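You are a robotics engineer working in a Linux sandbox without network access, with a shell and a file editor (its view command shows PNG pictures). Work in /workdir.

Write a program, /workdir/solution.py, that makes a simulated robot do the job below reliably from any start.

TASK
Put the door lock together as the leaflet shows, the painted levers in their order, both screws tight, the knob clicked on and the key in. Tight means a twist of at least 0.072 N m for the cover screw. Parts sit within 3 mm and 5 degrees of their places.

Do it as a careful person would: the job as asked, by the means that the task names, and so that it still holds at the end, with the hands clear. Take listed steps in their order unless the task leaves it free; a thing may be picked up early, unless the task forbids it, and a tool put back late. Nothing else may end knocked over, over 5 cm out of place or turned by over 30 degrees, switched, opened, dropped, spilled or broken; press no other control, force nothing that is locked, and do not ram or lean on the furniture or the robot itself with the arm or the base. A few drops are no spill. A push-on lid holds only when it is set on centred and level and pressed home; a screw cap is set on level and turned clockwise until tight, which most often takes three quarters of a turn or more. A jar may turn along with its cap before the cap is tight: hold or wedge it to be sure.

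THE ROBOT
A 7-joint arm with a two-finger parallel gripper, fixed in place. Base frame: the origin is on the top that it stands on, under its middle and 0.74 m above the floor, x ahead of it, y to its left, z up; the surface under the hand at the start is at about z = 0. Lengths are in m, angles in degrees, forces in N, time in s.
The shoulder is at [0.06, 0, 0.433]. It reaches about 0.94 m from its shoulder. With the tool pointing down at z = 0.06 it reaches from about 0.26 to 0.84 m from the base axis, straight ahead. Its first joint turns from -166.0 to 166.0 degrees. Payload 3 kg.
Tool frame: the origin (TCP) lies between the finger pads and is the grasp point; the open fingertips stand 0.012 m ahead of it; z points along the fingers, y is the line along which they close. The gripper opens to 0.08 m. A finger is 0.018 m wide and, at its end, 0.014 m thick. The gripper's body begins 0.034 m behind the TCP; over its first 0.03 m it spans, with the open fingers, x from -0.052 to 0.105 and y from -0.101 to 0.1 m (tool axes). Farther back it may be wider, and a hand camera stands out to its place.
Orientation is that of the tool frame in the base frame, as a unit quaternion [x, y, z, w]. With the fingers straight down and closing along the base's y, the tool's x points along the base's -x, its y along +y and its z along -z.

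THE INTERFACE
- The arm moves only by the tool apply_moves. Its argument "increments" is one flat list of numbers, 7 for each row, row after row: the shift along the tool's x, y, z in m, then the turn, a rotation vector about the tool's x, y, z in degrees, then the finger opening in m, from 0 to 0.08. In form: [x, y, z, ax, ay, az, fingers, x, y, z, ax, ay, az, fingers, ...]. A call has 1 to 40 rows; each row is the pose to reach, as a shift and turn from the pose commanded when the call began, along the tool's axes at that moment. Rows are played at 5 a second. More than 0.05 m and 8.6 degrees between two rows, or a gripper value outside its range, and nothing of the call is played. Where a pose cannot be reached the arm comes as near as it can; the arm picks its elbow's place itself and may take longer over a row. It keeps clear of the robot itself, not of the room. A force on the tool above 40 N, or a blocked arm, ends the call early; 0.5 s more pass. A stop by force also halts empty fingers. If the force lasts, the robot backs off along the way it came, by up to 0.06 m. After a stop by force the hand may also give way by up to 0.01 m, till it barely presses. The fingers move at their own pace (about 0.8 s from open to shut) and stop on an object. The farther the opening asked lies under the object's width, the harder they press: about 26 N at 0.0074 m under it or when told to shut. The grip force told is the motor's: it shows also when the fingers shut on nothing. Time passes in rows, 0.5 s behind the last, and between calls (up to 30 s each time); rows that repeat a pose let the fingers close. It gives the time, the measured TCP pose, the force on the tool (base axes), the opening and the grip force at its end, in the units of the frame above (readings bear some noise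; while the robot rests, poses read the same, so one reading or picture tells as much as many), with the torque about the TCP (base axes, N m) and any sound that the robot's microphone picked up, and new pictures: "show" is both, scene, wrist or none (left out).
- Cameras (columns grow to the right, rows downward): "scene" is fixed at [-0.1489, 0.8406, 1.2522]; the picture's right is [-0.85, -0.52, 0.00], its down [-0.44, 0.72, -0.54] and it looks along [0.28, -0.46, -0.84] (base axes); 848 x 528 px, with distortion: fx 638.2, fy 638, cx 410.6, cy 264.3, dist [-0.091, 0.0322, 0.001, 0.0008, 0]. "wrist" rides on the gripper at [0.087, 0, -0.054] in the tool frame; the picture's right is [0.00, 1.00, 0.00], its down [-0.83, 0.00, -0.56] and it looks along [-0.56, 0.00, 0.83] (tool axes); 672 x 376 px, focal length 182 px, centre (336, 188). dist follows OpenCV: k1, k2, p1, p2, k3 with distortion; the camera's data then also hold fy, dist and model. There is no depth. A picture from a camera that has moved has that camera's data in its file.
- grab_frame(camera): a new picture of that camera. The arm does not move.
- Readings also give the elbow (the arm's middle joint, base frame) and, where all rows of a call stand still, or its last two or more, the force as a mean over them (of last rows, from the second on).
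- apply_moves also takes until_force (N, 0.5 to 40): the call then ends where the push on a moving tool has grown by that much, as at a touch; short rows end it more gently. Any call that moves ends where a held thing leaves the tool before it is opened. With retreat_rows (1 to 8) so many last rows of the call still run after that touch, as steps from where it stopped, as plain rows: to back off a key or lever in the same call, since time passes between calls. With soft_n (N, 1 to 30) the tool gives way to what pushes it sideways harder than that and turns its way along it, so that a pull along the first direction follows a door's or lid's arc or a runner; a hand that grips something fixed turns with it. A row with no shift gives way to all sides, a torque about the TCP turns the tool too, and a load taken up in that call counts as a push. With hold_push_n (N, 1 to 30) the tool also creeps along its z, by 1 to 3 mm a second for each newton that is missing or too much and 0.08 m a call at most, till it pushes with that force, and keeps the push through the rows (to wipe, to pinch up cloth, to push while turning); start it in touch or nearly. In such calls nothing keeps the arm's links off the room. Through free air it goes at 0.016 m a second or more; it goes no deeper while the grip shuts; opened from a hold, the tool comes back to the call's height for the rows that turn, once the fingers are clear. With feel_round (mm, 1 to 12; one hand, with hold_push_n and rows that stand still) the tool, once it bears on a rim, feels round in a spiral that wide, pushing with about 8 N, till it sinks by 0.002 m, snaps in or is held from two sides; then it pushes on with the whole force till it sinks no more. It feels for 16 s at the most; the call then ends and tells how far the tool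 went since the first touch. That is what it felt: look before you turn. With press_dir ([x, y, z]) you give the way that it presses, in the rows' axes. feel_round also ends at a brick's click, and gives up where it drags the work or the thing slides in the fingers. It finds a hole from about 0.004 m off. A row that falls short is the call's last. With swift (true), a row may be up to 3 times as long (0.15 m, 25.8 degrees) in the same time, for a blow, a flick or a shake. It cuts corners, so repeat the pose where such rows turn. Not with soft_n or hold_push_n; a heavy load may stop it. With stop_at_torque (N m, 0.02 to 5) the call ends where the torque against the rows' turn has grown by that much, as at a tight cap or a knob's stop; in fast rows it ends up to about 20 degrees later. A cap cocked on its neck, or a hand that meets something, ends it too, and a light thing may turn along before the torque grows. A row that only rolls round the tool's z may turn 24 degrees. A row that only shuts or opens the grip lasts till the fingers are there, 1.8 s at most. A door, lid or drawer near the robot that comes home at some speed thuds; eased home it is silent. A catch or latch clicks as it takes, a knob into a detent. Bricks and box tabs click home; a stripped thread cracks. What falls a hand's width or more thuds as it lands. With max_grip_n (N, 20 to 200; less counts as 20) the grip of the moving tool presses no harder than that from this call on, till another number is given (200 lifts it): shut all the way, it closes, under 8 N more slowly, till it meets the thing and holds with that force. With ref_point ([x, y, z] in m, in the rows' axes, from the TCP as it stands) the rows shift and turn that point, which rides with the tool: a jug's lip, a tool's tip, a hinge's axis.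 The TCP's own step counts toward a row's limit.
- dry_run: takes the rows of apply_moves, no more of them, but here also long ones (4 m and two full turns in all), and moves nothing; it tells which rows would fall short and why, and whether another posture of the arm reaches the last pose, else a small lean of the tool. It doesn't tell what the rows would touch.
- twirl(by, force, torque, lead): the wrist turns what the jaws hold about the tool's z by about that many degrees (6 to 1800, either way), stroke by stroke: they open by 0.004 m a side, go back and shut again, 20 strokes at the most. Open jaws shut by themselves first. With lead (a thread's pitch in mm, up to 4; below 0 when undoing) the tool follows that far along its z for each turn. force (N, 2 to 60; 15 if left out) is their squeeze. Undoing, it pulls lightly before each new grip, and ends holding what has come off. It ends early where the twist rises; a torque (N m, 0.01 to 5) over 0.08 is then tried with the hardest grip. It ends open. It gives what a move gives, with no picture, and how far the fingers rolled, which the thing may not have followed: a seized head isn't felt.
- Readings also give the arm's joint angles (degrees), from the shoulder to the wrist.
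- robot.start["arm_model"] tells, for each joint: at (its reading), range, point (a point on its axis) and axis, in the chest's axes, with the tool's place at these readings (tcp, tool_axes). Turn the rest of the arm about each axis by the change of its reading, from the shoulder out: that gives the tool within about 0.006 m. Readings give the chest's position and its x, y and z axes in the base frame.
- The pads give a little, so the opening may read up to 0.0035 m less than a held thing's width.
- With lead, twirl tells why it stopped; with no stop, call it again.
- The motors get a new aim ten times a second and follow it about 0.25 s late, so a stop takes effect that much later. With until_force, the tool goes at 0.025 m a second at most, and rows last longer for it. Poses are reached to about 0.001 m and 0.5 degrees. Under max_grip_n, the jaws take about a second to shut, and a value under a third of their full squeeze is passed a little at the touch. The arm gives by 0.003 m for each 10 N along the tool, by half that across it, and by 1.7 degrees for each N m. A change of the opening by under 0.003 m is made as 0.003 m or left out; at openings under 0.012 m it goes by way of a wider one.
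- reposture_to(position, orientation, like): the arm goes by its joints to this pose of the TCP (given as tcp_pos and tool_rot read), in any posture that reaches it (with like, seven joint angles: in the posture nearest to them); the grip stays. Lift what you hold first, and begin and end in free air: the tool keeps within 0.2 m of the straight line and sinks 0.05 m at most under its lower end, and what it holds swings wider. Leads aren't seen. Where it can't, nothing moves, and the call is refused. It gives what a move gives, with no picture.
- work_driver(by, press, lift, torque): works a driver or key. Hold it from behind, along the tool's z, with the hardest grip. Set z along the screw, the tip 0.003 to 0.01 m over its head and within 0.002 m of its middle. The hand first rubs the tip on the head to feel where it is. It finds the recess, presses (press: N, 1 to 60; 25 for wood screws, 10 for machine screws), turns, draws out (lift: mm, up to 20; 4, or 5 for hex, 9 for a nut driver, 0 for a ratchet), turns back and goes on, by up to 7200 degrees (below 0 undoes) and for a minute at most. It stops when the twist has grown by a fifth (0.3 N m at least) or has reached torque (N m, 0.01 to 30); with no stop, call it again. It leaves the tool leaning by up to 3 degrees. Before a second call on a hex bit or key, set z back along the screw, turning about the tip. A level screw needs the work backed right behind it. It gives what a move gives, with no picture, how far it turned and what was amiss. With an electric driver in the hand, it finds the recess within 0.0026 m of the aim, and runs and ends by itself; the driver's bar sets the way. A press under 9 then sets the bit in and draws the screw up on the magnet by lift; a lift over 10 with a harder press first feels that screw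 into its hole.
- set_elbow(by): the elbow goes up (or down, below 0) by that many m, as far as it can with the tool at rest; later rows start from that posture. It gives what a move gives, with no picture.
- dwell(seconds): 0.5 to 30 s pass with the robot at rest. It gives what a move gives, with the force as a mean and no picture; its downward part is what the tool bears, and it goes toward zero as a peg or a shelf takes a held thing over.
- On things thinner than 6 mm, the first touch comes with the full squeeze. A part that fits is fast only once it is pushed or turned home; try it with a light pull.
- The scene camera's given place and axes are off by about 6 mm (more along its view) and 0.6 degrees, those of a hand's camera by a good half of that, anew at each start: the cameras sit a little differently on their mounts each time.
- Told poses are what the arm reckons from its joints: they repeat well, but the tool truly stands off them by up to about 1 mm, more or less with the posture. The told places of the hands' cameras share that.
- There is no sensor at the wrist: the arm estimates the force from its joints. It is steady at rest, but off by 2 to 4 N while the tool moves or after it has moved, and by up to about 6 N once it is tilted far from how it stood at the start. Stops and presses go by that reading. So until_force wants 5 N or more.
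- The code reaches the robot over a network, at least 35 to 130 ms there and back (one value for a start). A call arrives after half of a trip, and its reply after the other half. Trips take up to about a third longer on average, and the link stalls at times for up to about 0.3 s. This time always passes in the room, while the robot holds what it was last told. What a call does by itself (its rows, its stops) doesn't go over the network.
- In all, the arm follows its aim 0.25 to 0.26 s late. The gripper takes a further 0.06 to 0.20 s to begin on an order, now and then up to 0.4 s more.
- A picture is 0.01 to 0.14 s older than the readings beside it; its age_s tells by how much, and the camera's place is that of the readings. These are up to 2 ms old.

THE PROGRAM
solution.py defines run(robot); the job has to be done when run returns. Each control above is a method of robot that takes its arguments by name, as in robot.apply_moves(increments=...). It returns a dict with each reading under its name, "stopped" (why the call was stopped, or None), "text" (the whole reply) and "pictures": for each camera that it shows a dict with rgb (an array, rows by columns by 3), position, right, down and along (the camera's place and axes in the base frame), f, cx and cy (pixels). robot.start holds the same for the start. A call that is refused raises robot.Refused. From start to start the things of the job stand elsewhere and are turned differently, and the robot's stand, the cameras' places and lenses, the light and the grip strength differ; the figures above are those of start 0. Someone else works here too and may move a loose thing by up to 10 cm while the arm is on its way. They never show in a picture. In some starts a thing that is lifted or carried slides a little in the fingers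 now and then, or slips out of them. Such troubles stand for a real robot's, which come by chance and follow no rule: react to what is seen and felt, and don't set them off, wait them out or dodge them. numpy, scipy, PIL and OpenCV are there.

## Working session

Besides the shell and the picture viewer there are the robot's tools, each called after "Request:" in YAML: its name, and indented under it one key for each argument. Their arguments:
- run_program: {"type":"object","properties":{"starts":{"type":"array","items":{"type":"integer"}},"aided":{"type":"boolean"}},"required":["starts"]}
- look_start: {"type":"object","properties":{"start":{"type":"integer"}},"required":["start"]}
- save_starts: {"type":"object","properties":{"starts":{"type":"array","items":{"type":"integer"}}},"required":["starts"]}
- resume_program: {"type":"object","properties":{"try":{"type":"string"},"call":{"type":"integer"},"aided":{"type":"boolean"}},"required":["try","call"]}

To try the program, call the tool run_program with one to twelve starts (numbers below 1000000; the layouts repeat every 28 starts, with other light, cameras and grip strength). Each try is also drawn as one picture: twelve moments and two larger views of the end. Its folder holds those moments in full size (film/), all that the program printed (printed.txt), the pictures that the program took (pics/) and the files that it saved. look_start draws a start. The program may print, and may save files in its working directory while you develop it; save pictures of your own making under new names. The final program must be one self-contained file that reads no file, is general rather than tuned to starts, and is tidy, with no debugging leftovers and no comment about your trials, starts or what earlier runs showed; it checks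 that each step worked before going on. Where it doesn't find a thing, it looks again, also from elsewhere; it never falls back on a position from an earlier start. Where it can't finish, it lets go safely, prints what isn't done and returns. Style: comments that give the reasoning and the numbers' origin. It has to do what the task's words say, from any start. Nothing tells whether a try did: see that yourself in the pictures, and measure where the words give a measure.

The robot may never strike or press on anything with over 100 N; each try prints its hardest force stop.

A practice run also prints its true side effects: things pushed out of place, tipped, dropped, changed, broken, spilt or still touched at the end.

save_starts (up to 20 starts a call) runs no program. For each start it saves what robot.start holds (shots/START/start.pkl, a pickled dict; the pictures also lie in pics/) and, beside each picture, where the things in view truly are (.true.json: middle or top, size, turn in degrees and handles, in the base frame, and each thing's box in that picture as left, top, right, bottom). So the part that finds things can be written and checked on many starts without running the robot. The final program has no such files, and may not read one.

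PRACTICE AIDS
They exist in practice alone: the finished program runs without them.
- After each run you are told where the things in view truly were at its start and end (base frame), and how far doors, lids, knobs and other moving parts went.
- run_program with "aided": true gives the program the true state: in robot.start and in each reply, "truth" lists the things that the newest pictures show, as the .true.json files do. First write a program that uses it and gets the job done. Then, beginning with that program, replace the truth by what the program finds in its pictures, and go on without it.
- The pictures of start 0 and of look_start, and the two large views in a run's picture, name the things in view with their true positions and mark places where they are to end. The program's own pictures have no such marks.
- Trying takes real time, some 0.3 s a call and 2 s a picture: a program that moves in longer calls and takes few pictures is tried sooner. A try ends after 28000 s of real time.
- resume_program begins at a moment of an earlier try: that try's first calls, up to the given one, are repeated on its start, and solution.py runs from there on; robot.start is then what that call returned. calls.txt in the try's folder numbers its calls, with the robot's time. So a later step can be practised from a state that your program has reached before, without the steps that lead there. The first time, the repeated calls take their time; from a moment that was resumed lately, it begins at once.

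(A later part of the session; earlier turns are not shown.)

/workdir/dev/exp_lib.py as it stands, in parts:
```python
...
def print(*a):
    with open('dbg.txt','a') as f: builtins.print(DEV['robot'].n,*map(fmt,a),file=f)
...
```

Request:
run_program:
  starts: [135,136,137,138,139,140,141,142,143,144,145,146]
  aided: false

```text
start 135: the program ran to its end; ended at 1987 s after 1061 calls; force stops 1, the hardest at 40 N; side effects: none; picture: runs/026_start135/film.png
truly, at the start (base frame, m): deadbolt middle [0.399, 0.265, 0.019], turned -137.0 degrees; red-painted lock lever middle [0.349, 0.177, 0.016], turned -105.0 degrees; blue-painted lock lever middle [0.198, 0.218, 0.016], turned -105.0 degrees; yellow-painted lock lever middle [0.398, 0.164, 0.016], turned -105.0 degrees; green-painted lock lever middle [0.299, 0.191, 0.016], turned -105.0 degrees; orange-painted lock lever middle [0.247, 0.205, 0.016], turned -105.0 degrees; latch bolt middle [0.335, 0.104, 0.025], turned 85.0 degrees; lock cover middle [0.155, -0.445, 0.007], turned -90.0 degrees; bolt keep middle [0.264, -0.641, 0.012], turned -92.0 degrees; follower middle [0.489, 0.119, 0.011], turned -42.0 degrees; latch spring middle [0.163, -0.186, 0.007], turned -161.0 degrees; snib middle [0.457, -0.095, 0.01], turned -4.0 degrees; square spindle middle [0.39, -0.46, 0.033], turned -89.0 degrees; door key middle [0.395, -0.505, 0.042], turned -89.0 degrees; knob rose middle [0.204, -0.095, 0.005], turned 167.0 degrees; oval door knob middle [0.396, -0.088, 0.024], turned -169.0 degrees
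truly, at the end (base frame, m): deadbolt middle [0.301, -0.247, 0.035], turned -90.0 degrees; latch bolt middle [0.355, -0.262, 0.034], turned -90.0 degrees; lock cover middle [0.315, -0.215, 0.052], turned -91.0 degrees; bolt keep middle [0.315, -0.315, 0.036], turned -90.0 degrees; snib middle [0.38, -0.247, 0.035], turned -89.0 degrees; door key middle [0.272, -0.22, 0.062], turned -89.0 degrees; knob rose middle [0.33, -0.229, 0.053], turned 133.0 degrees; cover screw middle [0.331, -0.275, 0.044], turned 78.0 degrees; oval door knob middle [0.331, -0.229, 0.082], turned -90.0 degrees; pin block middle [0.39, -0.449, 0.012], turned -89.0 degrees; cross screwdriver middle [0.491, -0.494, 0.101], turned -98.0 degrees; tool block middle [0.486, -0.535, 0.035], turned -98.0 degrees; electric cross screwdriver shaft middle [0.48, -0.578, 0.055], turned to 0.0 degrees (shut 0.0, open 360.0); leaflet middle [0.604, -0.135, 0.133], turned -95.0 degrees
truly, parts that move: electric cross screwdriver shaft turns from 0 (shut) to 360 (open) degrees: 0 at the start, 0 to 0 on the way, 0 at the end
337 s: the follower is in place.
404 s: the deadbolt is in place.
525 s: the red lever is in place.
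582 s: the blue lever is in place.
642 s: the yellow lever is in place.
697 s: the green lever is in place.
749 s: the orange lever is in place.
800 s: the snib is in place.
856 s: the spring is in place.
918 s: the latch bolt is in place.
990 s: the cover is in place.
1048 s: the first screw is in place.
1106 s: the second screw is in place.
1343 s: the first screw came tight after 6.6 turns.
1534 s: the second screw came tight after 6.2 turns.
1588 s: the keep is in place.
1651 s: the key is in place.
1730 s: the spindle is in place.
1789 s: the rose is in place.
1822 s: setback with the knob: the part slipped out of the fingers.
1977 s: the knob is in place.
1987 s: the lock is put together.

start 136: the program ran to its end; ended at 3054 s after 1280 calls; force stops 1, the hardest at 40 N; side effects: none; picture: runs/026_start136/film.png
truly, at the start (base frame, m): deadbolt middle [0.347, -0.017, 0.028], turned 54.0 degrees; red-painted lock lever middle [0.352, 0.106, 0.016], turned -94.0 degrees; blue-painted lock lever middle [0.196, 0.116, 0.016], turned -94.0 degrees; yellow-painted lock lever middle [0.402, 0.103, 0.016], turned -94.0 degrees; green-painted lock lever middle [0.3, 0.109, 0.016], turned -94.0 degrees; orange-painted lock lever middle [0.247, 0.113, 0.016], turned -94.0 degrees; latch bolt middle [0.474, 0.066, 0.012], turned -20.0 degrees; lock cover middle [0.137, -0.525, 0.007], turned -124.0 degrees; bolt keep middle [0.288, -0.771, 0.012], turned 85.0 degrees; follower middle [0.396, -0.245, 0.011], turned 26.0 degrees; latch spring middle [0.377, -0.195, 0.007], turned 13.0 degrees; snib middle [0.385, -0.136, 0.01], turned 137.0 degrees; square spindle middle [0.337, -0.508, 0.033], turned -110.0 degrees; door key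 middle [0.325, -0.552, 0.042], turned -110.0 degrees; knob rose middle [0.34, -0.036, 0.011], turned -94.0 degrees; cover screw middle [0.36, -0.664, 0.008], turned 163.0 degrees
truly, at the end (base frame, m): deadbolt middle [0.251, -0.298, 0.035], turned -90.0 degrees; latch bolt middle [0.305, -0.311, 0.034], turned -89.0 degrees; lock cover middle [0.264, -0.265, 0.052], turned -90.0 degrees; bolt keep middle [0.265, -0.365, 0.036], turned -90.0 degrees; snib middle [0.33, -0.297, 0.035], turned -91.0 degrees; door key middle [0.222, -0.27, 0.062], turned -90.0 degrees; knob rose middle [0.281, -0.279, 0.053], turned -90.0 degrees; cover screw middle [0.281, -0.325, 0.044], turned 139.0 degrees; oval door knob middle [0.281, -0.279, 0.082], turned 90.0 degrees; pin block middle [0.34, -0.498, 0.012], turned -111.0 degrees; cross screwdriver middle [0.481, -0.507, 0.101], turned -100.0 degrees; way bar (green end pushed in: it drives in; red: o middle [0.462, -0.589, 0.108], slid to 0.005 (shut -0.005, open 0.005); tool block middle [0.475, -0.547, 0.035], turned -100.0 degrees; electric cross screwdriver middle [0.466, -0.59, 0.159], turned -100.0 degrees; electric cross screwdriver shaft middle [0.467, -0.589, 0.055], turned to 0.0 degrees (shut 0.0, open 360.0); leaflet middle [0.554, -0.218, 0.133], turned -90.0 degrees
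truly, parts that move: way bar (green end pushed in: it drives in; red: o slides from -5 (shut) to 5 (open) mm: 5 at the start, 5 to 5 on the way, 5 at the end; electric cross screwdriver shaft turns from 0 (shut) to 360 (open) degrees: 0 at the start, 0 to 0 on the way, 0 at the end
318 s: the follower is in place.
375 s: the deadbolt is in place.
433 s: the red lever is in place.
735 s: the blue lever is in place.
807 s: the yellow lever is in place.
865 s: the green lever is in place.
894 s: setback with the orange lever: the part slipped out of the fingers.
930 s: setback with the orange lever: the part slipped out of the fingers.
976 s: the orange lever is in place.
1036 s: the snib is in place.
1142 s: the spring is in place.
1195 s: the latch bolt is in place.
1266 s: the cover is in place.
1337 s: the first screw is in place.
1390 s: the second screw is in place.
1812 s: the first screw came tight after 10.9 turns.
2258 s: setback with the second screw: the second screw did not come tight.
2651 s: setback with the second screw: the second screw did not come tight.
2714 s: the second screw came tight after 18.7 turns.
2777 s: the keep is in place.
2840 s: the key is in place.
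2917 s: the spindle is in place.
2981 s: the rose is in place.
3046 s: the knob is in place.
3054 s: the lock is put together.

start 137: the program ran to its end; ended at 2191 s after 1156 calls; force stops 1, the hardest at 40 N; side effects: none; picture: runs/026_start137/film.png
truly, at the start (base frame, m): deadbolt middle [0.153, 0.509, 0.023], turned -106.0 degrees; red-painted lock lever middle [0.311, 0.731, 0.016], turned -84.0 degrees; blue-painted lock lever middle [0.155, 0.716, 0.016], turned -84.0 degrees; yellow-painted lock lever middle [0.361, 0.736, 0.016], turned -84.0 degrees; green-painted lock lever middle [0.259, 0.726, 0.016], turned -84.0 degrees; orange-painted lock lever middle [0.206, 0.721, 0.016], turned -84.0 degrees; latch bolt middle [0.273, 0.574, 0.019], turned 177.0 degrees; lock cover middle [0.254, 0.147, 0.007], turned -85.0 degrees; bolt keep middle [0.411, -0.075, 0.012], turned 96.0 degrees; follower middle [0.424, 0.365, 0.011], turned 155.0 degrees; latch spring middle [0.457, 0.246, 0.007], turned -60.0 degrees; snib middle [0.468, 0.455, 0.01], turned -178.0 degrees; square spindle middle [0.375, 0.13, 0.033], turned -90.0 degrees; door key middle [0.379, 0.085, 0.042], turned -90.0 degrees; knob rose middle [0.133, 0.458, 0.005], turned -134.0 degrees; oval door knob middle [0.406, 0.516, 0.018], turned -180.0 degrees
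truly, at the end (base frame, m): deadbolt middle [0.301, 0.353, 0.035], turned -90.0 degrees; latch bolt middle [0.355, 0.339, 0.034], turned -90.0 degrees; lock cover middle [0.315, 0.386, 0.052], turned -90.0 degrees; bolt keep middle [0.315, 0.286, 0.036], turned -90.0 degrees; snib middle [0.38, 0.352, 0.035], turned -90.0 degrees; door key middle [0.271, 0.38, 0.062], turned -89.0 degrees; knob rose middle [0.332, 0.371, 0.053], turned -115.0 degrees; cover screw middle [0.331, 0.325, 0.044], turned 74.0 degrees; cover screw middle [0.333, 0.447, 0.044], turned 50.0 degrees; oval door knob middle [0.331, 0.371, 0.082], turned 89.0 degrees; leaflet middle [0.616, 0.41, 0.133], turned -90.0 degrees; cross screwdriver middle [0.465, 0.114, 0.101], turned -69.0 degrees; pin block middle [0.375, 0.141, 0.012], turned -90.0 degrees; ribbed board middle [0.267, 0.655, 0.008], turned -84.0 degrees; tool block middle [0.48, 0.076, 0.035], turned -69.0 degrees; way bar (green end pushed in: it drives in; red: o middle [0.491, 0.034, 0.108], slid to 0.005 (shut -0.005, open 0.005)
truly, parts that move: way bar (green end pushed in: it drives in; red: o slides from -5 (shut) to 5 (open) mm: 5 at the start, 5 to 5 on the way, 5 at the end
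284 s: setback with the follower: the fingers did not shut on the follower.
333 s: the follower is in place.
384 s: the deadbolt is in place.
440 s: the red lever is in place.
494 s: the blue lever is in place.
548 s: the yellow lever is in place.
600 s: the green lever is in place.
645 s: the orange lever is in place.
664 s: setback with the snib: the snib is no longer where it was.
718 s: the snib is in place.
777 s: the spring is in place.
825 s: the latch bolt is in place.
1245 s: the cover is in place.
1293 s: the first screw is in place.
1358 s: the second screw is in place.
1598 s: the first screw came tight after 7.2 turns.
1801 s: the second screw came tight after 6.3 turns.
1876 s: the keep is in place.
1946 s: the key is in place.
2016 s: the spindle is in place.
2069 s: the rose is in place.
2178 s: the knob is in place.
2191 s: the lock is put together.

start 138: the program ran to its end; ended at 2298 s after 1233 calls; force stops 1, the hardest at 40 N; side effects: none; picture: runs/026_start138/film.png
truly, at the start (base frame, m): deadbolt middle [0.262, 0.7, 0.027], turned 3.0 degrees; red-painted lock lever middle [0.362, 0.659, 0.016], turned -98.0 degrees; blue-painted lock lever middle [0.206, 0.68, 0.016], turned -98.0 degrees; yellow-painted lock lever middle [0.411, 0.652, 0.016], turned -98.0 degrees; green-painted lock lever middle [0.31, 0.666, 0.016], turned -98.0 degrees; orange-painted lock lever middle [0.257, 0.674, 0.016], turned -98.0 degrees; latch bolt middle [0.398, 0.435, 0.009], turned -163.0 degrees; lock cover middle [0.246, 0.008, 0.007], turned -102.0 degrees; bolt keep middle [0.243, -0.219, 0.012], turned 9.0 degrees; follower middle [0.476, 0.223, 0.011], turned 167.0 degrees; latch spring middle [0.094, 0.327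, 0.007], turned 113.0 degrees; snib middle [0.464, 0.294, 0.01], turned -42.0 degrees; square spindle middle [0.373, -0.004, 0.033], turned -87.0 degrees; door key middle [0.379, -0.048, 0.042], turned -87.0 degrees; knob rose middle [0.114, 0.446, 0.005], turned 98.0 degrees; cover screw middle [0.302, 0.089, 0.008], turned 80.0 degrees
truly, at the end (base frame, m): deadbolt middle [0.301, 0.253, 0.035], turned -90.0 degrees; latch bolt middle [0.355, 0.239, 0.034], turned -91.0 degrees; lock cover middle [0.315, 0.286, 0.052], turned -90.0 degrees; bolt keep middle [0.315, 0.186, 0.036], turned -90.0 degrees; snib middle [0.381, 0.253, 0.035], turned -89.0 degrees; door key middle [0.271, 0.281, 0.062], turned -90.0 degrees; knob rose middle [0.331, 0.272, 0.053], turned 173.0 degrees; cover screw middle [0.331, 0.225, 0.044], turned 89.0 degrees; oval door knob middle [0.331, 0.271, 0.082], turned -89.0 degrees; pin block middle [0.371, 0.008, 0.012], turned -87.0 degrees; cross screwdriver middle [0.455, 0.018, 0.101], turned -90.0 degrees; tool block middle [0.456, -0.023, 0.035], turned -90.0 degrees; leaflet middle [0.612, 0.28, 0.133], turned -89.0 degrees
295 s: setback with the follower: the follower is no longer where it was.
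438 s: the follower is in place.
491 s: the deadbolt is in place.
547 s: the red lever is in place.
606 s: the blue lever is in place.
660 s: the yellow lever is in place.
711 s: the green lever is in place.
758 s: the orange lever is in place.
808 s: the snib is in place.
872 s: the spring is in place.
921 s: the latch bolt is in place.
1172 s: setback with the cover: the part slipped out of the fingers.
1238 s: the cover is in place.
1283 s: the first screw is in place.
1341 s: the second screw is in place.
1566 s: the first screw came tight after 6.9 turns.
1844 s: the second screw came tight after 7.8 turns.
1904 s: the keep is in place.
1959 s: the key is in place.
2030 s: the spindle is in place.
2096 s: the rose is in place.
2201 s: setback with the knob: the knob would not go into its seat.
2276 s: the knob is in place.
2298 s: the lock is put together.

start 139: the program ran to its end; ended at 2378 s after 1124 calls; force stops 0; side effects: none; picture: runs/026_start139/film.png
truly, at the start (base frame, m): deadbolt middle [0.253, 0.505, 0.027], turned -74.0 degrees; red-painted lock lever middle [0.371, 0.542, 0.016], turned -90.0 degrees; blue-painted lock lever middle [0.212, 0.542, 0.016], turned -87.0 degrees; yellow-painted lock lever middle [0.422, 0.542, 0.016], turned -90.0 degrees; green-painted lock lever middle [0.319, 0.542, 0.016], turned -90.0 degrees; orange-painted lock lever middle [0.266, 0.541, 0.022], turned -91.0 degrees; latch bolt middle [0.375, 0.538, 0.026], turned -88.0 degrees; lock cover middle [0.233, -0.082, 0.007], turned -83.0 degrees; bolt keep middle [0.289, -0.318, 0.012], turned 173.0 degrees; follower middle [0.271, 0.304, 0.011], turned -41.0 degrees; latch spring middle [0.129, 0.436, 0.007], turned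 44.0 degrees; snib middle [0.436, 0.049, 0.01], turned -163.0 degrees; square spindle middle [0.37, -0.078, 0.033], turned -99.0 degrees; door key middle [0.367, -0.123, 0.042], turned -99.0 degrees; knob rose middle [0.44, 0.648, 0.005], turned -118.0 degrees; cover screw middle [0.424, 0.277, 0.008], turned -19.0 degrees
truly, at the end (base frame, m): lock cover middle [0.315, 0.185, 0.052], turned -90.0 degrees; bolt keep middle [0.315, 0.085, 0.036], turned -90.0 degrees; snib middle [0.379, 0.153, 0.035], turned -90.0 degrees; door key middle [0.273, 0.179, 0.062], turned -90.0 degrees; knob rose middle [0.331, 0.172, 0.053], turned -34.0 degrees; cover screw middle [0.333, 0.247, 0.044], turned -76.0 degrees; oval door knob middle [0.331, 0.171, 0.082], turned -90.0 degrees; ribbed board middle [0.32, 0.47, 0.008], turned -90.0 degrees; leaflet middle [0.595, 0.277, 0.133], turned -93.0 degrees; pin block middle [0.372, -0.066, 0.012], turned -99.0 degrees
335 s: the follower is in place.
403 s: the deadbolt is in place.
527 s: the red lever is in place.
573 s: the blue lever is in place.
624 s: the yellow lever is in place.
689 s: the green lever is in place.
738 s: the orange lever is in place.
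860 s: the snib is in place.
920 s: the spring is in place.
977 s: the latch bolt is in place.
1209 s: the cover is in place.
1288 s: the first screw is in place.
1347 s: the second screw is in place.
1652 s: the first screw came tight after 8.1 turns.
2037 s: the second screw came tight after 9.3 turns.
2091 s: the keep is in place.
2166 s: the key is in place.
2230 s: the spindle is in place.
2300 s: the rose is in place.
2364 s: the knob is in place.
2378 s: the lock is put together.

start 140: the program ran to its end; ended at 2037 s after 1059 calls; force stops 0; side effects: none; picture: runs/026_start140/film.png
truly, at the start (base frame, m): deadbolt middle [0.194, 0.565, 0.013], turned -89.0 degrees; red-painted lock lever middle [0.386, 0.518, 0.016], turned -88.0 degrees; blue-painted lock lever middle [0.229, 0.513, 0.016], turned -88.0 degrees; yellow-painted lock lever middle [0.436, 0.519, 0.016], turned -88.0 degrees; green-painted lock lever middle [0.333, 0.516, 0.016], turned -88.0 degrees; orange-painted lock lever middle [0.28, 0.514, 0.016], turned -88.0 degrees; latch bolt middle [0.299, 0.423, 0.015], turned 4.0 degrees; lock cover middle [0.207, -0.058, 0.007], turned -92.0 degrees; bolt keep middle [0.261, -0.216, 0.012], turned -63.0 degrees; follower middle [0.455, 0.104, 0.011], turned -54.0 degrees; latch spring middle [0.273, 0.652, 0.007], turned 92.0 degrees; snib middle [0.44, 0.154, 0.01], turned 84.0 degrees; square spindle middle [0.386, -0.099, 0.033], turned -102.0 degrees; door key middle [0.38, -0.144, 0.042], turned -102.0 degrees; knob rose middle [0.526, 0.519, 0.005], turned -154.0 degrees; oval door knob middle [0.046, 0.273, 0.024], turned -74.0 degrees
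truly, at the end (base frame, m): deadbolt middle [0.301, 0.152, 0.035], turned -90.0 degrees; latch bolt middle [0.355, 0.139, 0.034], turned -90.0 degrees; lock cover middle [0.315, 0.184, 0.052], turned -90.0 degrees; bolt keep middle [0.315, 0.085, 0.036], turned -90.0 degrees; snib middle [0.38, 0.153, 0.035], turned -90.0 degrees; door key middle [0.273, 0.18, 0.062], turned -90.0 degrees; knob rose middle [0.331, 0.171, 0.053], turned -72.0 degrees; cover screw middle [0.331, 0.125, 0.044], turned 67.0 degrees; oval door knob middle [0.331, 0.171, 0.082], turned 90.0 degrees; pin block middle [0.389, -0.088, 0.012], turned -102.0 degrees; leaflet middle [0.604, 0.235, 0.133], turned -90.0 degrees; tool block middle [0.494, -0.095, 0.035], turned -91.0 degrees; ribbed board middle [0.337, 0.447, 0.008], turned -89.0 degrees
335 s: the follower is in place.
390 s: the deadbolt is in place.
447 s: the red lever is in place.
497 s: the blue lever is in place.
568 s: the yellow lever is in place.
627 s: the green lever is in place.
673 s: the orange lever is in place.
731 s: the snib is in place.
794 s: the spring is in place.
858 s: the latch bolt is in place.
897 s: setback with the cover: the arm refused a move.
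1167 s: the cover is in place.
1222 s: the first screw is in place.
1279 s: the second screw is in place.
1471 s: the first screw came tight after 6.1 turns.
1681 s: the second screw came tight after 6.6 turns.
1745 s: the keep is in place.
1822 s: the key is in place.
1886 s: the spindle is in place.
1951 s: the rose is in place.
2026 s: the knob is in place.
2037 s: the lock is put together.

start 141: the program ran to its end; ended at 1917 s after 1060 calls; force stops 0; side effects: none; picture: runs/026_start141/film.png
truly, at the start (base frame, m): deadbolt middle [0.454, 0.477, 0.019], turned 79.0 degrees; red-painted lock lever middle [0.369, 0.541, 0.017], turned -87.0 degrees; blue-painted lock lever middle [0.214, 0.542, 0.016], turned -90.0 degrees; yellow-painted lock lever middle [0.421, 0.542, 0.016], turned -90.0 degrees; green-painted lock lever middle [0.319, 0.542, 0.016], turned -90.0 degrees; orange-painted lock lever middle [0.266, 0.542, 0.016], turned -90.0 degrees; latch bolt middle [0.365, 0.479, 0.025], turned -111.0 degrees; lock cover middle [0.239, -0.049, 0.007], turned -98.0 degrees; bolt keep middle [0.338, -0.295, 0.012], turned 54.0 degrees; follower middle [0.134, 0.337, 0.011], turned -165.0 degrees; latch spring middle [0.122, 0.521, 0.007], turned -133.0 degrees; snib middle [0.45, 0.152, 0.01], turned -162.0 degrees; square spindle middle [0.401, -0.074, 0.033], turned -102.0 degrees; door key middle [0.396, -0.119, 0.042], turned -102.0 degrees; knob rose middle [0.304, 0.649, 0.005], turned 30.0 degrees; oval door knob middle [0.397, 0.315, 0.024], turned -115.0 degrees
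truly, at the end (base frame, m): deadbolt middle [0.301, 0.152, 0.035], turned -90.0 degrees; latch bolt middle [0.355, 0.138, 0.034], turned -90.0 degrees; lock cover middle [0.315, 0.185, 0.052], turned -90.0 degrees; bolt keep middle [0.315, 0.085, 0.036], turned -90.0 degrees; snib middle [0.38, 0.153, 0.035], turned -90.0 degrees; door key middle [0.272, 0.179, 0.062], turned -90.0 degrees; knob rose middle [0.331, 0.172, 0.053], turned 66.0 degrees; cover screw middle [0.331, 0.125, 0.044], turned -33.0 degrees; oval door knob middle [0.331, 0.171, 0.082], turned -89.0 degrees; pin block middle [0.403, -0.063, 0.012], turned -102.0 degrees; cross screwdriver middle [0.515, -0.057, 0.101], turned -93.0 degrees; tool block middle [0.513, -0.098, 0.035], turned -93.0 degrees; way bar (green end pushed in: it drives in; red: o middle [0.505, -0.14, 0.108], slid to 0.005 (shut -0.005, open 0.005); electric cross screwdriver middle [0.51, -0.141, 0.159], turned -93.0 degrees; electric cross screwdriver shaft middle [0.511, -0.14, 0.055], turned to 0.0 degrees (shut 0.0, open 360.0); leaflet middle [0.608, 0.255, 0.133], turned -90.0 degrees
truly, parts that move: way bar (green end pushed in: it drives in; red: o slides from -5 (shut) to 5 (open) mm: 5 at the start, 5 to 5 on the way, 5 at the end; electric cross screwdriver shaft turns from 0 (shut) to 360 (open) degrees: 0 at the start, 0 to 0 on the way, 0 at the end
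307 s: the follower is in place.
366 s: the deadbolt is in place.
474 s: the red lever is in place.
531 s: the blue lever is in place.
588 s: the yellow lever is in place.
655 s: the green lever is in place.
704 s: the orange lever is in place.
757 s: the snib is in place.
787 s: setback with the spring: the part slipped out of the fingers.
834 s: the spring is in place.
890 s: the latch bolt is in place.
990 s: the cover is in place.
1052 s: the first screw is in place.
1098 s: setback with the second screw: the part slipped out of the fingers.
1126 s: setback with the second screw: the second screw cannot be set down as it is held.
1190 s: the second screw is in place.
1390 s: the first screw came tight after 6.3 turns.
1573 s: the second screw came tight after 6.0 turns.
1643 s: the keep is in place.
1712 s: the key is in place.
1785 s: the spindle is in place.
1845 s: the rose is in place.
1900 s: the knob is in place.
1917 s: the lock is put together.

start 142: the program ran to its end; ended at 2153 s after 1164 calls; force stops 0; side effects: none; picture: runs/026_start142/film.png
truly, at the start (base frame, m): deadbolt middle [0.419, 0.4, 0.028], turned 51.0 degrees; red-painted lock lever middle [0.361, 0.52, 0.016], turned -94.0 degrees; blue-painted lock lever middle [0.208, 0.53, 0.016], turned -94.0 degrees; yellow-painted lock lever middle [0.412, 0.516, 0.016], turned -94.0 degrees; green-painted lock lever middle [0.309, 0.523, 0.016], turned -94.0 degrees; orange-painted lock lever middle [0.256, 0.527, 0.016], turned -94.0 degrees; latch bolt middle [0.156, 0.528, 0.018], turned -168.0 degrees; lock cover middle [0.235, -0.104, 0.007], turned -95.0 degrees; bolt keep middle [0.286, -0.268, 0.012], turned -97.0 degrees; follower middle [0.297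, 0.259, 0.011], turned -12.0 degrees; latch spring middle [0.186, 0.282, 0.007], turned -148.0 degrees; snib middle [0.433, 0.251, 0.01], turned -136.0 degrees; square spindle middle [0.351, -0.126, 0.033], turned -86.0 degrees; door key middle [0.358, -0.17, 0.042], turned -86.0 degrees; knob rose middle [0.125, 0.312, 0.005], turned 20.0 degrees; oval door knob middle [0.489, 0.558, 0.024], turned -74.0 degrees
truly, at the end (base frame, m): deadbolt middle [0.301, 0.102, 0.035], turned -90.0 degrees; latch bolt middle [0.355, 0.089, 0.034], turned -90.0 degrees; lock cover middle [0.315, 0.135, 0.052], turned -90.0 degrees; bolt keep middle [0.315, 0.036, 0.036], turned -90.0 degrees; snib middle [0.38, 0.104, 0.035], turned -89.0 degrees; door key middle [0.271, 0.131, 0.062], turned -90.0 degrees; knob rose middle [0.332, 0.121, 0.053], turned 26.0 degrees; cover screw middle [0.333, 0.197, 0.044], turned 128.0 degrees; cover screw middle [0.331, 0.075, 0.044], turned 43.0 degrees; oval door knob middle [0.331, 0.121, 0.082], turned 90.0 degrees; pin block middle [0.35, -0.114, 0.012], turned -86.0 degrees; cross screwdriver middle [0.455, -0.116, 0.101], turned -90.0 degrees; tool block middle [0.456, -0.158, 0.035], turned -90.0 degrees; electric cross screwdriver middle [0.455, -0.201, 0.159], turned -90.0 degrees; leaflet middle [0.601, 0.205, 0.133], turned -84.0 degrees
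300 s: the follower is in place.
358 s: the deadbolt is in place.
421 s: the red lever is in place.
531 s: the blue lever is in place.
600 s: the yellow lever is in place.
675 s: the green lever is in place.
731 s: the orange lever is in place.
788 s: the snib is in place.
841 s: the spring is in place.
903 s: the latch bolt is in place.
1252 s: the cover is in place.
1323 s: the first screw is in place.
1394 s: the second screw is in place.
1608 s: the first screw came tight after 6.7 turns.
1804 s: the second screw came tight after 6.3 turns.
1866 s: the keep is in place.
1938 s: the key is in place.
2021 s: the spindle is in place.
2078 s: the rose is in place.
2141 s: the knob is in place.
2152 s: the lock is put together.

start 143: the program ran to its end; ended at 2590 s after 1505 calls; force stops 0; side effects: none; picture: runs/026_start143/film.png
truly, at the start (base frame, m): deadbolt middle [0.497, 0.369, 0.01], turned 105.0 degrees; red-painted lock lever middle [0.294, 0.371, 0.016], turned -85.0 degrees; blue-painted lock lever middle [0.138, 0.358, 0.016], turned -85.0 degrees; yellow-painted lock lever middle [0.344, 0.375, 0.016], turned -85.0 degrees; green-painted lock lever middle [0.242, 0.367, 0.016], turned -85.0 degrees; orange-painted lock lever middle [0.189, 0.362, 0.016], turned -85.0 degrees; latch bolt middle [0.126, 0.451, 0.009], turned 41.0 degrees; lock cover middle [0.145, -0.25, 0.007], turned -106.0 degrees; bolt keep middle [0.202, -0.509, 0.012], turned -159.0 degrees; follower middle [0.441, 0.042, 0.011], turned -17.0 degrees; latch spring middle [0.317, 0.286, 0.013], turned 87.0 degrees; snib middle [0.481, -0.087, 0.01], turned -116.0 degrees; square spindle middle [0.281, -0.294, 0.033], turned -101.0 degrees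; door key middle [0.277, -0.339, 0.042], turned -101.0 degrees; knob rose middle [0.376, 0.159, 0.008], turned -105.0 degrees; oval door knob middle [0.139, 0.272, 0.03], turned 2.0 degrees
truly, at the end (base frame, m): deadbolt middle [0.301, -0.048, 0.035], turned -90.0 degrees; latch bolt middle [0.355, -0.062, 0.034], turned -90.0 degrees; lock cover middle [0.315, -0.014, 0.052], turned -90.0 degrees; bolt keep middle [0.315, -0.114, 0.036], turned -90.0 degrees; snib middle [0.38, -0.047, 0.035], turned -90.0 degrees; door key middle [0.273, -0.02, 0.062], turned -91.0 degrees; knob rose middle [0.331, -0.029, 0.053], turned -153.0 degrees; cover screw middle [0.331, -0.075, 0.044], turned -167.0 degrees; oval door knob middle [0.331, -0.029, 0.082], turned -89.0 degrees; pin block middle [0.283, -0.283, 0.012], turned -101.0 degrees; cross screwdriver middle [0.473, -0.268, 0.101], turned -77.0 degrees; tool block middle [0.483, -0.308, 0.035], turned -77.0 degrees; electric cross screwdriver middle [0.492, -0.35, 0.159], turned -77.0 degrees
319 s: the follower is in place.
383 s: the deadbolt is in place.
442 s: the red lever is in place.
501 s: the blue lever is in place.
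555 s: the yellow lever is in place.
583 s: setback with the green lever: the part slipped out of the fingers.
632 s: the green lever is in place.
688 s: the orange lever is in place.
749 s: the snib is in place.
812 s: the spring is in place.
865 s: the latch bolt is in place.
929 s: the cover is in place.
1217 s: the first screw is in place.
1332 s: setback with the second screw: the second screw would not go into its seat.
1384 s: setback with the second screw: the part slipped out of the fingers.
1723 s: setback with the second screw: the second screw cannot be set down as it is held.
1850 s: setback with the second screw: the second screw would not go into its seat.
1932 s: the second screw is in place.
2102 s: the first screw came tight after 5.6 turns.
2303 s: the second screw came tight after 6.3 turns.
2357 s: the keep is in place.
2413 s: the key is in place.
2469 s: the spindle is in place.
2520 s: the rose is in place.
2577 s: the knob is in place.
2590 s: the lock is put together.

start 144: the program ran to its end; ended at 2943 s after 1154 calls; force stops 0; side effects: none; picture: runs/026_start144/film.png
truly, at the start (base frame, m): deadbolt middle [0.091, 0.731, 0.013], turned -55.0 degrees; red-painted lock lever middle [0.312, 0.692, 0.016], turned -84.0 degrees; blue-painted lock lever middle [0.157, 0.675, 0.016], turned -84.0 degrees; yellow-painted lock lever middle [0.362, 0.697, 0.016], turned -84.0 degrees; green-painted lock lever middle [0.26, 0.686, 0.016], turned -84.0 degrees; orange-painted lock lever middle [0.208, 0.68, 0.016], turned -84.0 degrees; latch bolt middle [0.124, 0.565, 0.015], turned 52.0 degrees; lock cover middle [0.196, 0.027, 0.007], turned -88.0 degrees; bolt keep middle [0.333, -0.166, 0.012], turned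 -24.0 degrees; follower middle [0.448, 0.321, 0.011], turned 84.0 degrees; latch spring middle [0.398, 0.553, 0.013], turned -26.0 degrees; snib middle [0.46, 0.221, 0.01], turned -45.0 degrees; square spindle middle [0.389, 0.025, 0.033], turned -71.0 degrees; door key middle [0.408, -0.016, 0.042], turned -71.0 degrees; knob rose middle [0.566, 0.624, 0.005], turned -7.0 degrees; cover screw middle [0.325, 0.143, 0.008], turned -20.0 degrees
truly, at the end (base frame, m): deadbolt middle [0.301, 0.252, 0.035], turned -90.0 degrees; latch bolt middle [0.355, 0.238, 0.034], turned -90.0 degrees; lock cover middle [0.315, 0.285, 0.052], turned -90.0 degrees; bolt keep middle [0.315, 0.185, 0.036], turned -90.0 degrees; snib middle [0.38, 0.253, 0.035], turned -90.0 degrees; door key middle [0.272, 0.28, 0.062], turned -92.0 degrees; knob rose middle [0.331, 0.271, 0.053], turned -124.0 degrees; cover screw middle [0.333, 0.347, 0.044], turned 15.0 degrees; cover screw middle [0.331, 0.225, 0.044], turned 135.0 degrees; oval door knob middle [0.331, 0.271, 0.082], turned -90.0 degrees; pin block middle [0.385, 0.036, 0.012], turned -71.0 degrees; cross screwdriver middle [0.499, 0.049, 0.101], turned -92.0 degrees; electric cross screwdriver middle [0.495, -0.035, 0.159], turned -92.0 degrees; tool block middle [0.497, 0.008, 0.035], turned -92.0 degrees; leaflet middle [0.618, 0.338, 0.133], turned -91.0 degrees
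296 s: the follower is in place.
353 s: the deadbolt is in place.
409 s: the red lever is in place.
455 s: the blue lever is in place.
508 s: the yellow lever is in place.
554 s: the green lever is in place.
605 s: the orange lever is in place.
653 s: the snib is in place.
704 s: the spring is in place.
739 s: setback with the latch bolt: the fingers did not shut on the latch bolt.
773 s: setback with the latch bolt: the fingers did not shut on the latch bolt.
880 s: the latch bolt is in place.
1014 s: the cover is in place.
1095 s: the first screw is in place.
1174 s: the second screw is in place.
1654 s: the first screw is in place.
1654 s: setback with the first screw: the first screw did not come tight.
2103 s: setback with the first screw: the first screw did not come tight.
2135 s: the first screw came tight after 18.2 turns.
2577 s: the second screw is in place.
2577 s: setback with the second screw: the second screw did not come tight.
2627 s: the second screw came tight after 11.4 turns.
2693 s: the keep is in place.
2749 s: the key is in place.
2815 s: the spindle is in place.
2871 s: the rose is in place.
2923 s: the knob is in place.
2943 s: the lock is put together.

start 145: the program ran to its end; ended at 2099 s after 995 calls; force stops 0; side effects: none; picture: runs/026_start145/film.png
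truly, at the start (base frame, m): deadbolt middle [0.696, 0.09, 0.021], turned 90.0 degrees; red-painted lock lever middle [0.628, 0.06, 0.016], turned -139.0 degrees; blue-painted lock lever middle [0.529, 0.174, 0.019], turned -161.0 degrees; yellow-painted lock lever middle [0.66, 0.022, 0.016], turned -140.0 degrees; green-painted lock lever middle [0.594, 0.1, 0.016], turned -139.0 degrees; orange-painted lock lever middle [0.558, 0.139, 0.016], turned -139.0 degrees; latch bolt middle [0.507, 0.197, 0.021], turned -38.0 degrees; lock cover middle [0.046, -0.264, 0.007], turned -149.0 degrees; bolt keep middle [-0.01, -0.487, 0.012], turned 23.0 degrees; follower middle [0.311, -0.331, 0.011], turned 8.0 degrees; latch spring middle [0.509, -0.158, 0.007], turned 159.0 degrees; snib middle [0.435, -0.21, 0.01], turned -111.0 degrees; square spindle middle [0.139, -0.414, 0.033], turned -145.0 degrees; door key middle [0.104, -0.443, 0.042], turned -145.0 degrees; knob rose middle [0.455, 0.034, 0.011], turned 112.0 degrees; cover screw middle [0.184, -0.28, 0.008], turned 124.0 degrees
truly, at the end (base frame, m): deadbolt middle [0.25, -0.176, 0.035], turned -135.0 degrees; latch bolt middle [0.278, -0.224, 0.034], turned -135.0 degrees; lock cover middle [0.283, -0.162, 0.052], turned -135.0 degrees; bolt keep middle [0.213, -0.233, 0.036], turned -135.0 degrees; snib middle [0.306, -0.231, 0.035], turned -135.0 degrees; door key middle [0.249, -0.135, 0.062], turned -135.0 degrees; knob rose middle [0.285, -0.183, 0.053], turned 94.0 degrees; cover screw middle [0.252, -0.216, 0.044], turned 161.0 degrees; cover screw middle [0.339, -0.131, 0.044], turned -115.0 degrees; oval door knob middle [0.284, -0.184, 0.082], turned 45.0 degrees; pin block middle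 [0.148, -0.408, 0.012], turned -145.0 degrees; cross screwdriver middle [0.216, -0.472, 0.101], turned -126.0 degrees; tool block middle [0.192, -0.505, 0.035], turned -126.0 degrees; way bar (green end pushed in: it drives in; red: o middle [0.162, -0.537, 0.108], slid to 0.005 (shut -0.005, open 0.005); electric cross screwdriver middle [0.166, -0.539, 0.159], turned -126.0 degrees; electric cross screwdriver shaft middle [0.167, -0.54, 0.055], turned to 0.0 degrees (shut 0.0, open 360.0)
truly, parts that move: way bar (green end pushed in: it drives in; red: o slides from -5 (shut) to 5 (open) mm: 5 at the start, 5 to 5 on the way, 5 at the end; electric cross screwdriver shaft turns from 0 (shut) to 360 (open) degrees: 0 at the start, 0 to 0 on the way, 0 at the end
320 s: the follower is in place.
393 s: the deadbolt is in place.
455 s: the red lever is in place.
489 s: setback with the blue lever: the fingers did not shut on the blue lever.
541 s: the blue lever is in place.
599 s: the yellow lever is in place.
668 s: the green lever is in place.
731 s: the orange lever is in place.
781 s: the snib is in place.
835 s: the spring is in place.
898 s: the latch bolt is in place.
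974 s: the cover is in place.
1031 s: the first screw is in place.
1084 s: the second screw is in place.
1542 s: setback with the first screw: the first screw did not come tight.
1597 s: the first screw came tight after 11.3 turns.
1788 s: the second screw came tight after 6.2 turns.
1850 s: the keep is in place.
1911 s: the key is in place.
1978 s: the spindle is in place.
2033 s: the rose is in place.
2088 s: the knob is in place.
2099 s: the lock is put together.

start 146: the program ran to its end; ended at 2556 s after 1361 calls; force stops 1, the hardest at 40 N; side effects: none; picture: runs/026_start146/film.png
truly, at the start (base frame, m): deadbolt middle [0.386, 0.61, 0.026], turned 163.0 degrees; red-painted lock lever middle [0.307, 0.771, 0.016], turned -81.0 degrees; blue-painted lock lever middle [0.152, 0.745, 0.016], turned -81.0 degrees; yellow-painted lock lever middle [0.356, 0.779, 0.016], turned -81.0 degrees; green-painted lock lever middle [0.255, 0.762, 0.016], turned -81.0 degrees; orange-painted lock lever middle [0.203, 0.754, 0.016], turned -81.0 degrees; latch bolt middle [0.154, 0.76, 0.026], turned -134.0 degrees; lock cover middle [0.247, 0.128, 0.007], turned -82.0 degrees; bolt keep middle [0.265, -0.006, 0.012], turned -92.0 degrees; follower middle [0.285, 0.506, 0.011], turned -153.0 degrees; latch spring middle [0.385, 0.499, 0.007], turned 175.0 degrees; snib middle [0.478, 0.363, 0.01], turned -128.0 degrees; square spindle middle [0.368, 0.122, 0.033], turned -89.0 degrees; door key middle [0.373, 0.077, 0.042], turned -89.0 degrees; knob rose middle [0.453, 0.485, 0.005], turned -29.0 degrees; cover screw middle [0.332, -0.046, 0.008], turned -153.0 degrees
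truly, at the end (base frame, m): deadbolt middle [0.301, 0.352, 0.035], turned -90.0 degrees; latch bolt middle [0.355, 0.338, 0.034], turned -90.0 degrees; lock cover middle [0.315, 0.385, 0.052], turned -90.0 degrees; bolt keep middle [0.315, 0.285, 0.036], turned -90.0 degrees; snib middle [0.38, 0.353, 0.035], turned -90.0 degrees; door key middle [0.273, 0.38, 0.062], turned -91.0 degrees; knob rose middle [0.33, 0.371, 0.053], turned -64.0 degrees; cover screw middle [0.331, 0.325, 0.044], turned 177.0 degrees; oval door knob middle [0.331, 0.371, 0.082], turned -91.0 degrees; pin block middle [0.368, 0.133, 0.012], turned -89.0 degrees; cross screwdriver middle [0.477, 0.115, 0.101], turned -101.0 degrees; electric cross screwdriver middle [0.46, 0.033, 0.159], turned -101.0 degrees; tool block middle [0.47, 0.075, 0.035], turned -101.0 degrees; leaflet middle [0.62, 0.414, 0.133], turned -90.0 degrees
298 s: the follower is in place.
399 s: the deadbolt is in place.
454 s: the red lever is in place.
559 s: the blue lever is in place.
615 s: the yellow lever is in place.
676 s: the green lever is in place.
738 s: the orange lever is in place.
756 s: setback with the snib: the snib is no longer where it was.
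801 s: the snib is in place.
904 s: the spring is in place.
951 s: the latch bolt is in place.
1281 s: the cover is in place.
1318 s: setback with the first screw: the part slipped out of the fingers.
1567 s: the first screw is in place.
1646 s: the second screw is in place.
1843 s: the first screw came tight after 6.2 turns.
2190 s: the second screw came tight after 8.4 turns.
2259 s: the keep is in place.
2320 s: the key is in place.
2383 s: the spindle is in place.
2431 s: the rose is in place.
2543 s: the knob is in place.
2556 s: the lock is put together.
```

```bash
cd /workdir; cp solution.py solution_026.py; ls runs/026_start136 runs/026_start136/film; python3 - <<'E'
from PIL import Image
import glob
for f in sorted(glob.glob('/workdir/runs/026_start136/film/*'))[-3:]+['/workdir/runs/026_start136/film.png']: print(f, Image.open(f).size)
E
for s in 136 143 144 145 139 146 138; do echo == $s; awk '{t=$2; if($4=="twirl") printf "%s:%.0f ", $1, t-p; p=t}' runs/026_start$s/calls.txt; echo; done
```

```text
runs/026_start136:
calls.txt
film
film.png
pics
printed.txt
solution.py

runs/026_start136/film:
00_0s.png
01_56s.png
02_144s.png
03_262s.png
04_401s.png
05_764s.png
06_942s.png
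07_1289s.png
08_1623s.png
09_2044s.png
10_2874s.png
11_3054s.png
/workdir/runs/026_start136/film/09_2044s.png (640, 400)
/workdir/runs/026_start136/film/10_2874s.png (640, 400)
/workdir/runs/026_start136/film/11_3054s.png (640, 400)
/workdir/runs/026_start136/film.png (1280, 1000)
== 136
902:30 904:39 906:38 908:38 910:18 912:17 914:37 916:21 918:28 920:17 922:24 924:27 926:27 928:34 941:30 943:38 945:38 947:38 949:19 951:20 953:27 955:29 957:26 959:33 961:33 963:27 965:27 967:19 987:20 989:19 991:19 993:35 995:20 997:19 999:33 1001:34 1003:19 1005:38 1007:27 1009:29 1011:18 1013:25 1036:27 1038:15 
== 143
1267:38 1269:39 1271:39 1273:37 1286:38 1288:39 1290:40 1292:39 1294:25 
== 144
762:38 764:38 766:38 768:38 770:16 772:25 774:29 776:26 778:29 780:44 782:26 784:19 786:27 788:26 822:22 824:28 826:18 828:26 830:28 832:30 834:29 836:28 838:19 840:46 842:36 844:27 846:26 848:45 870:15 881:38 883:38 885:38 887:39 889:28 891:20 893:26 895:28 897:20 899:19 901:20 903:27 905:36 907:20 934:34 
== 145
696:30 698:37 700:38 702:38 704:17 706:28 708:44 710:22 712:23 714:43 716:32 718:25 720:19 722:18 746:34 757:30 759:37 761:39 763:37 765:30 
== 139
846:30 848:30 850:38 852:38 854:20 856:28 858:46 860:28 862:19 874:39 876:40 878:39 880:47 882:42 884:28 886:28 888:28 890:29 892:19 894:19 
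== 146
1067:30 1069:38 1071:38 1073:59 1075:16 1086:38 1088:38 1090:38 1092:38 1094:36 1096:36 1098:39 1100:29 1102:10 1104:23 
== 138
876:38 878:38 880:40 882:38 884:18 886:34 898:31 900:38 902:37 904:37 906:18 908:28 910:28 912:13 914:26 
```

```bash
cd /workdir; grep -h -E '^[0-9]+ (twirl|straddle)' runs/025_start127/dbg.txt | cut -c1-220 | head -50; echo; grep -h -E '^[0-9]+ (twirl|straddle)' runs/025_start122/dbg.txt | cut -c1-220
```

```text
807 straddle first screw [-0.4 0.5 -2.3] 59.9 True
809 twirl first screw 540.0 4.5 2.9 15.0 1248.4 None
811 twirl first screw 1080.0 3.6 4.1 14.4 1286.8 None
813 twirl first screw 1620.0 2.7 2.5 15.6 1325.3 None
815 twirl first screw 2160.0 1.8 2.1 14.4 1380.2 None
817 twirl first screw 2430.0 1.2 1.2 14.7 1408.8 None
819 twirl first screw 2700.0 1.2 1.7 14.7 1429.7 None
821 twirl first screw 2970.0 1.2 1.7 14.7 1475.7 None
823 twirl first screw 3240.0 1.2 2.0 14.4 1504.5 None
825 twirl first screw 3510.0 1.2 2.6 14.7 1531.1 None
827 twirl first screw 3780.0 1.2 1.8 14.7 1550.6 None
829 twirl first screw 4050.0 1.2 2.6 14.7 1576.5 None
831 twirl first screw 4320.0 1.2 1.4 14.7 1598.0 None
833 twirl first screw 4590.0 1.2 1.5 14.7 1625.5 None
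835 twirl first screw 4813.0 1.2 3.8 0.0 1643.0 the force on the tool passed its limit at 40 N (the readings are from after the stop); the commanded pose is now the measured one
855 straddle first screw [0.3 0.6 -2.3] 59.7 True
857 twirl first screw 5083.0 1.2 1.0 14.4 1688.6 None
859 twirl first screw 5353.0 1.2 2.2 14.7 1717.2 None
861 twirl first screw 5623.0 1.2 2.1 14.7 1746.2 None
863 twirl first screw 5893.0 1.2 1.9 14.4 1790.5 None
865 twirl first screw 6163.0 1.2 1.8 14.7 1828.3 None
867 twirl first screw 6433.0 1.2 1.8 14.7 1860.1 None
869 twirl first screw 6703.0 1.2 1.9 15.0 1890.4 None
871 twirl first screw 6973.0 1.2 2.4 15.0 1910.1 None
873 twirl first screw 7243.0 1.2 1.6 15.0 1938.5 None
875 twirl first screw 7513.0 1.2 2.6 14.7 1957.9 None
877 twirl first screw 7783.0 1.2 1.6 14.7 2005.8 None
879 twirl first screw 8053.0 1.2 2.3 15.0 2026.3 None
881 twirl first screw 8323.0 1.2 2.2 15.6 2055.8 None
883 twirl first screw 8593.0 1.2 2.0 14.7 2085.4 None
902 straddle first screw [0.4 0.1 -2.3] 59.9 True
904 twirl first screw 8863.0 1.2 1.1 14.7 2133.2 None
906 twirl first screw 9133.0 1.2 1.0 14.4 2189.4 None
908 twirl first screw 9403.0 1.2 1.4 14.4 2228.9 None
910 twirl first screw 9673.0 1.2 2.3 14.7 2248.0 None
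912 twirl first screw 9943.0 1.2 1.2 14.4 2277.5 None
914 twirl first screw 10213.0 1.2 2.0 14.4 2305.3 None
916 twirl first screw 10289.0 1.2 0.8 14.7 2320.8 the twist at the wrist rose to the torque asked for
925 straddle second screw [-0.3 0.4 -2.9] 59.7 True
927 twirl second screw 540.0 4.5 4.2 15.0 2372.8 None
929 twirl second screw 1080.0 3.6 1.6 15.0 2411.0 None
931 twirl second screw 1620.0 2.7 1.3 15.0 2448.9 None
933 twirl second screw 2160.0 1.8 1.6 14.4 2487.1 None
935 twirl second screw 2200.0 1.2 1.2 14.1 2520.8 the twist at the wrist rose to the torque asked for

762 straddle first screw [-0.4 -0.2 -2.5] 60.0 True
764 twirl first screw 540.0 4.5 2.9 14.8 1232.5 None
766 twirl first screw 1080.0 3.6 2.6 14.8 1271.3 None
768 twirl first screw 1620.0 2.7 2.1 14.4 1311.4 None
770 twirl first screw 2160.0 1.8 0.8 14.4 1350.3 None
772 twirl first screw 2261.0 1.2 1.0 14.4 1375.6 the twist at the wrist rose to the torque asked for
782 straddle second screw [-1 0.2 -2.2] 60.0 True
784 twirl second screw 540.0 4.5 5.4 15.6 1430.3 None
786 twirl second screw 1080.0 3.6 3.0 15.6 1469.7 None
788 twirl second screw 1620.0 2.7 2.2 15.6 1509.5 None
790 twirl second screw 2160.0 1.8 1.5 14.8 1571.2 None
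792 twirl second screw 2202.0 1.2 1.0 15.2 1594.8 the twist at the wrist rose to the torque asked for
```

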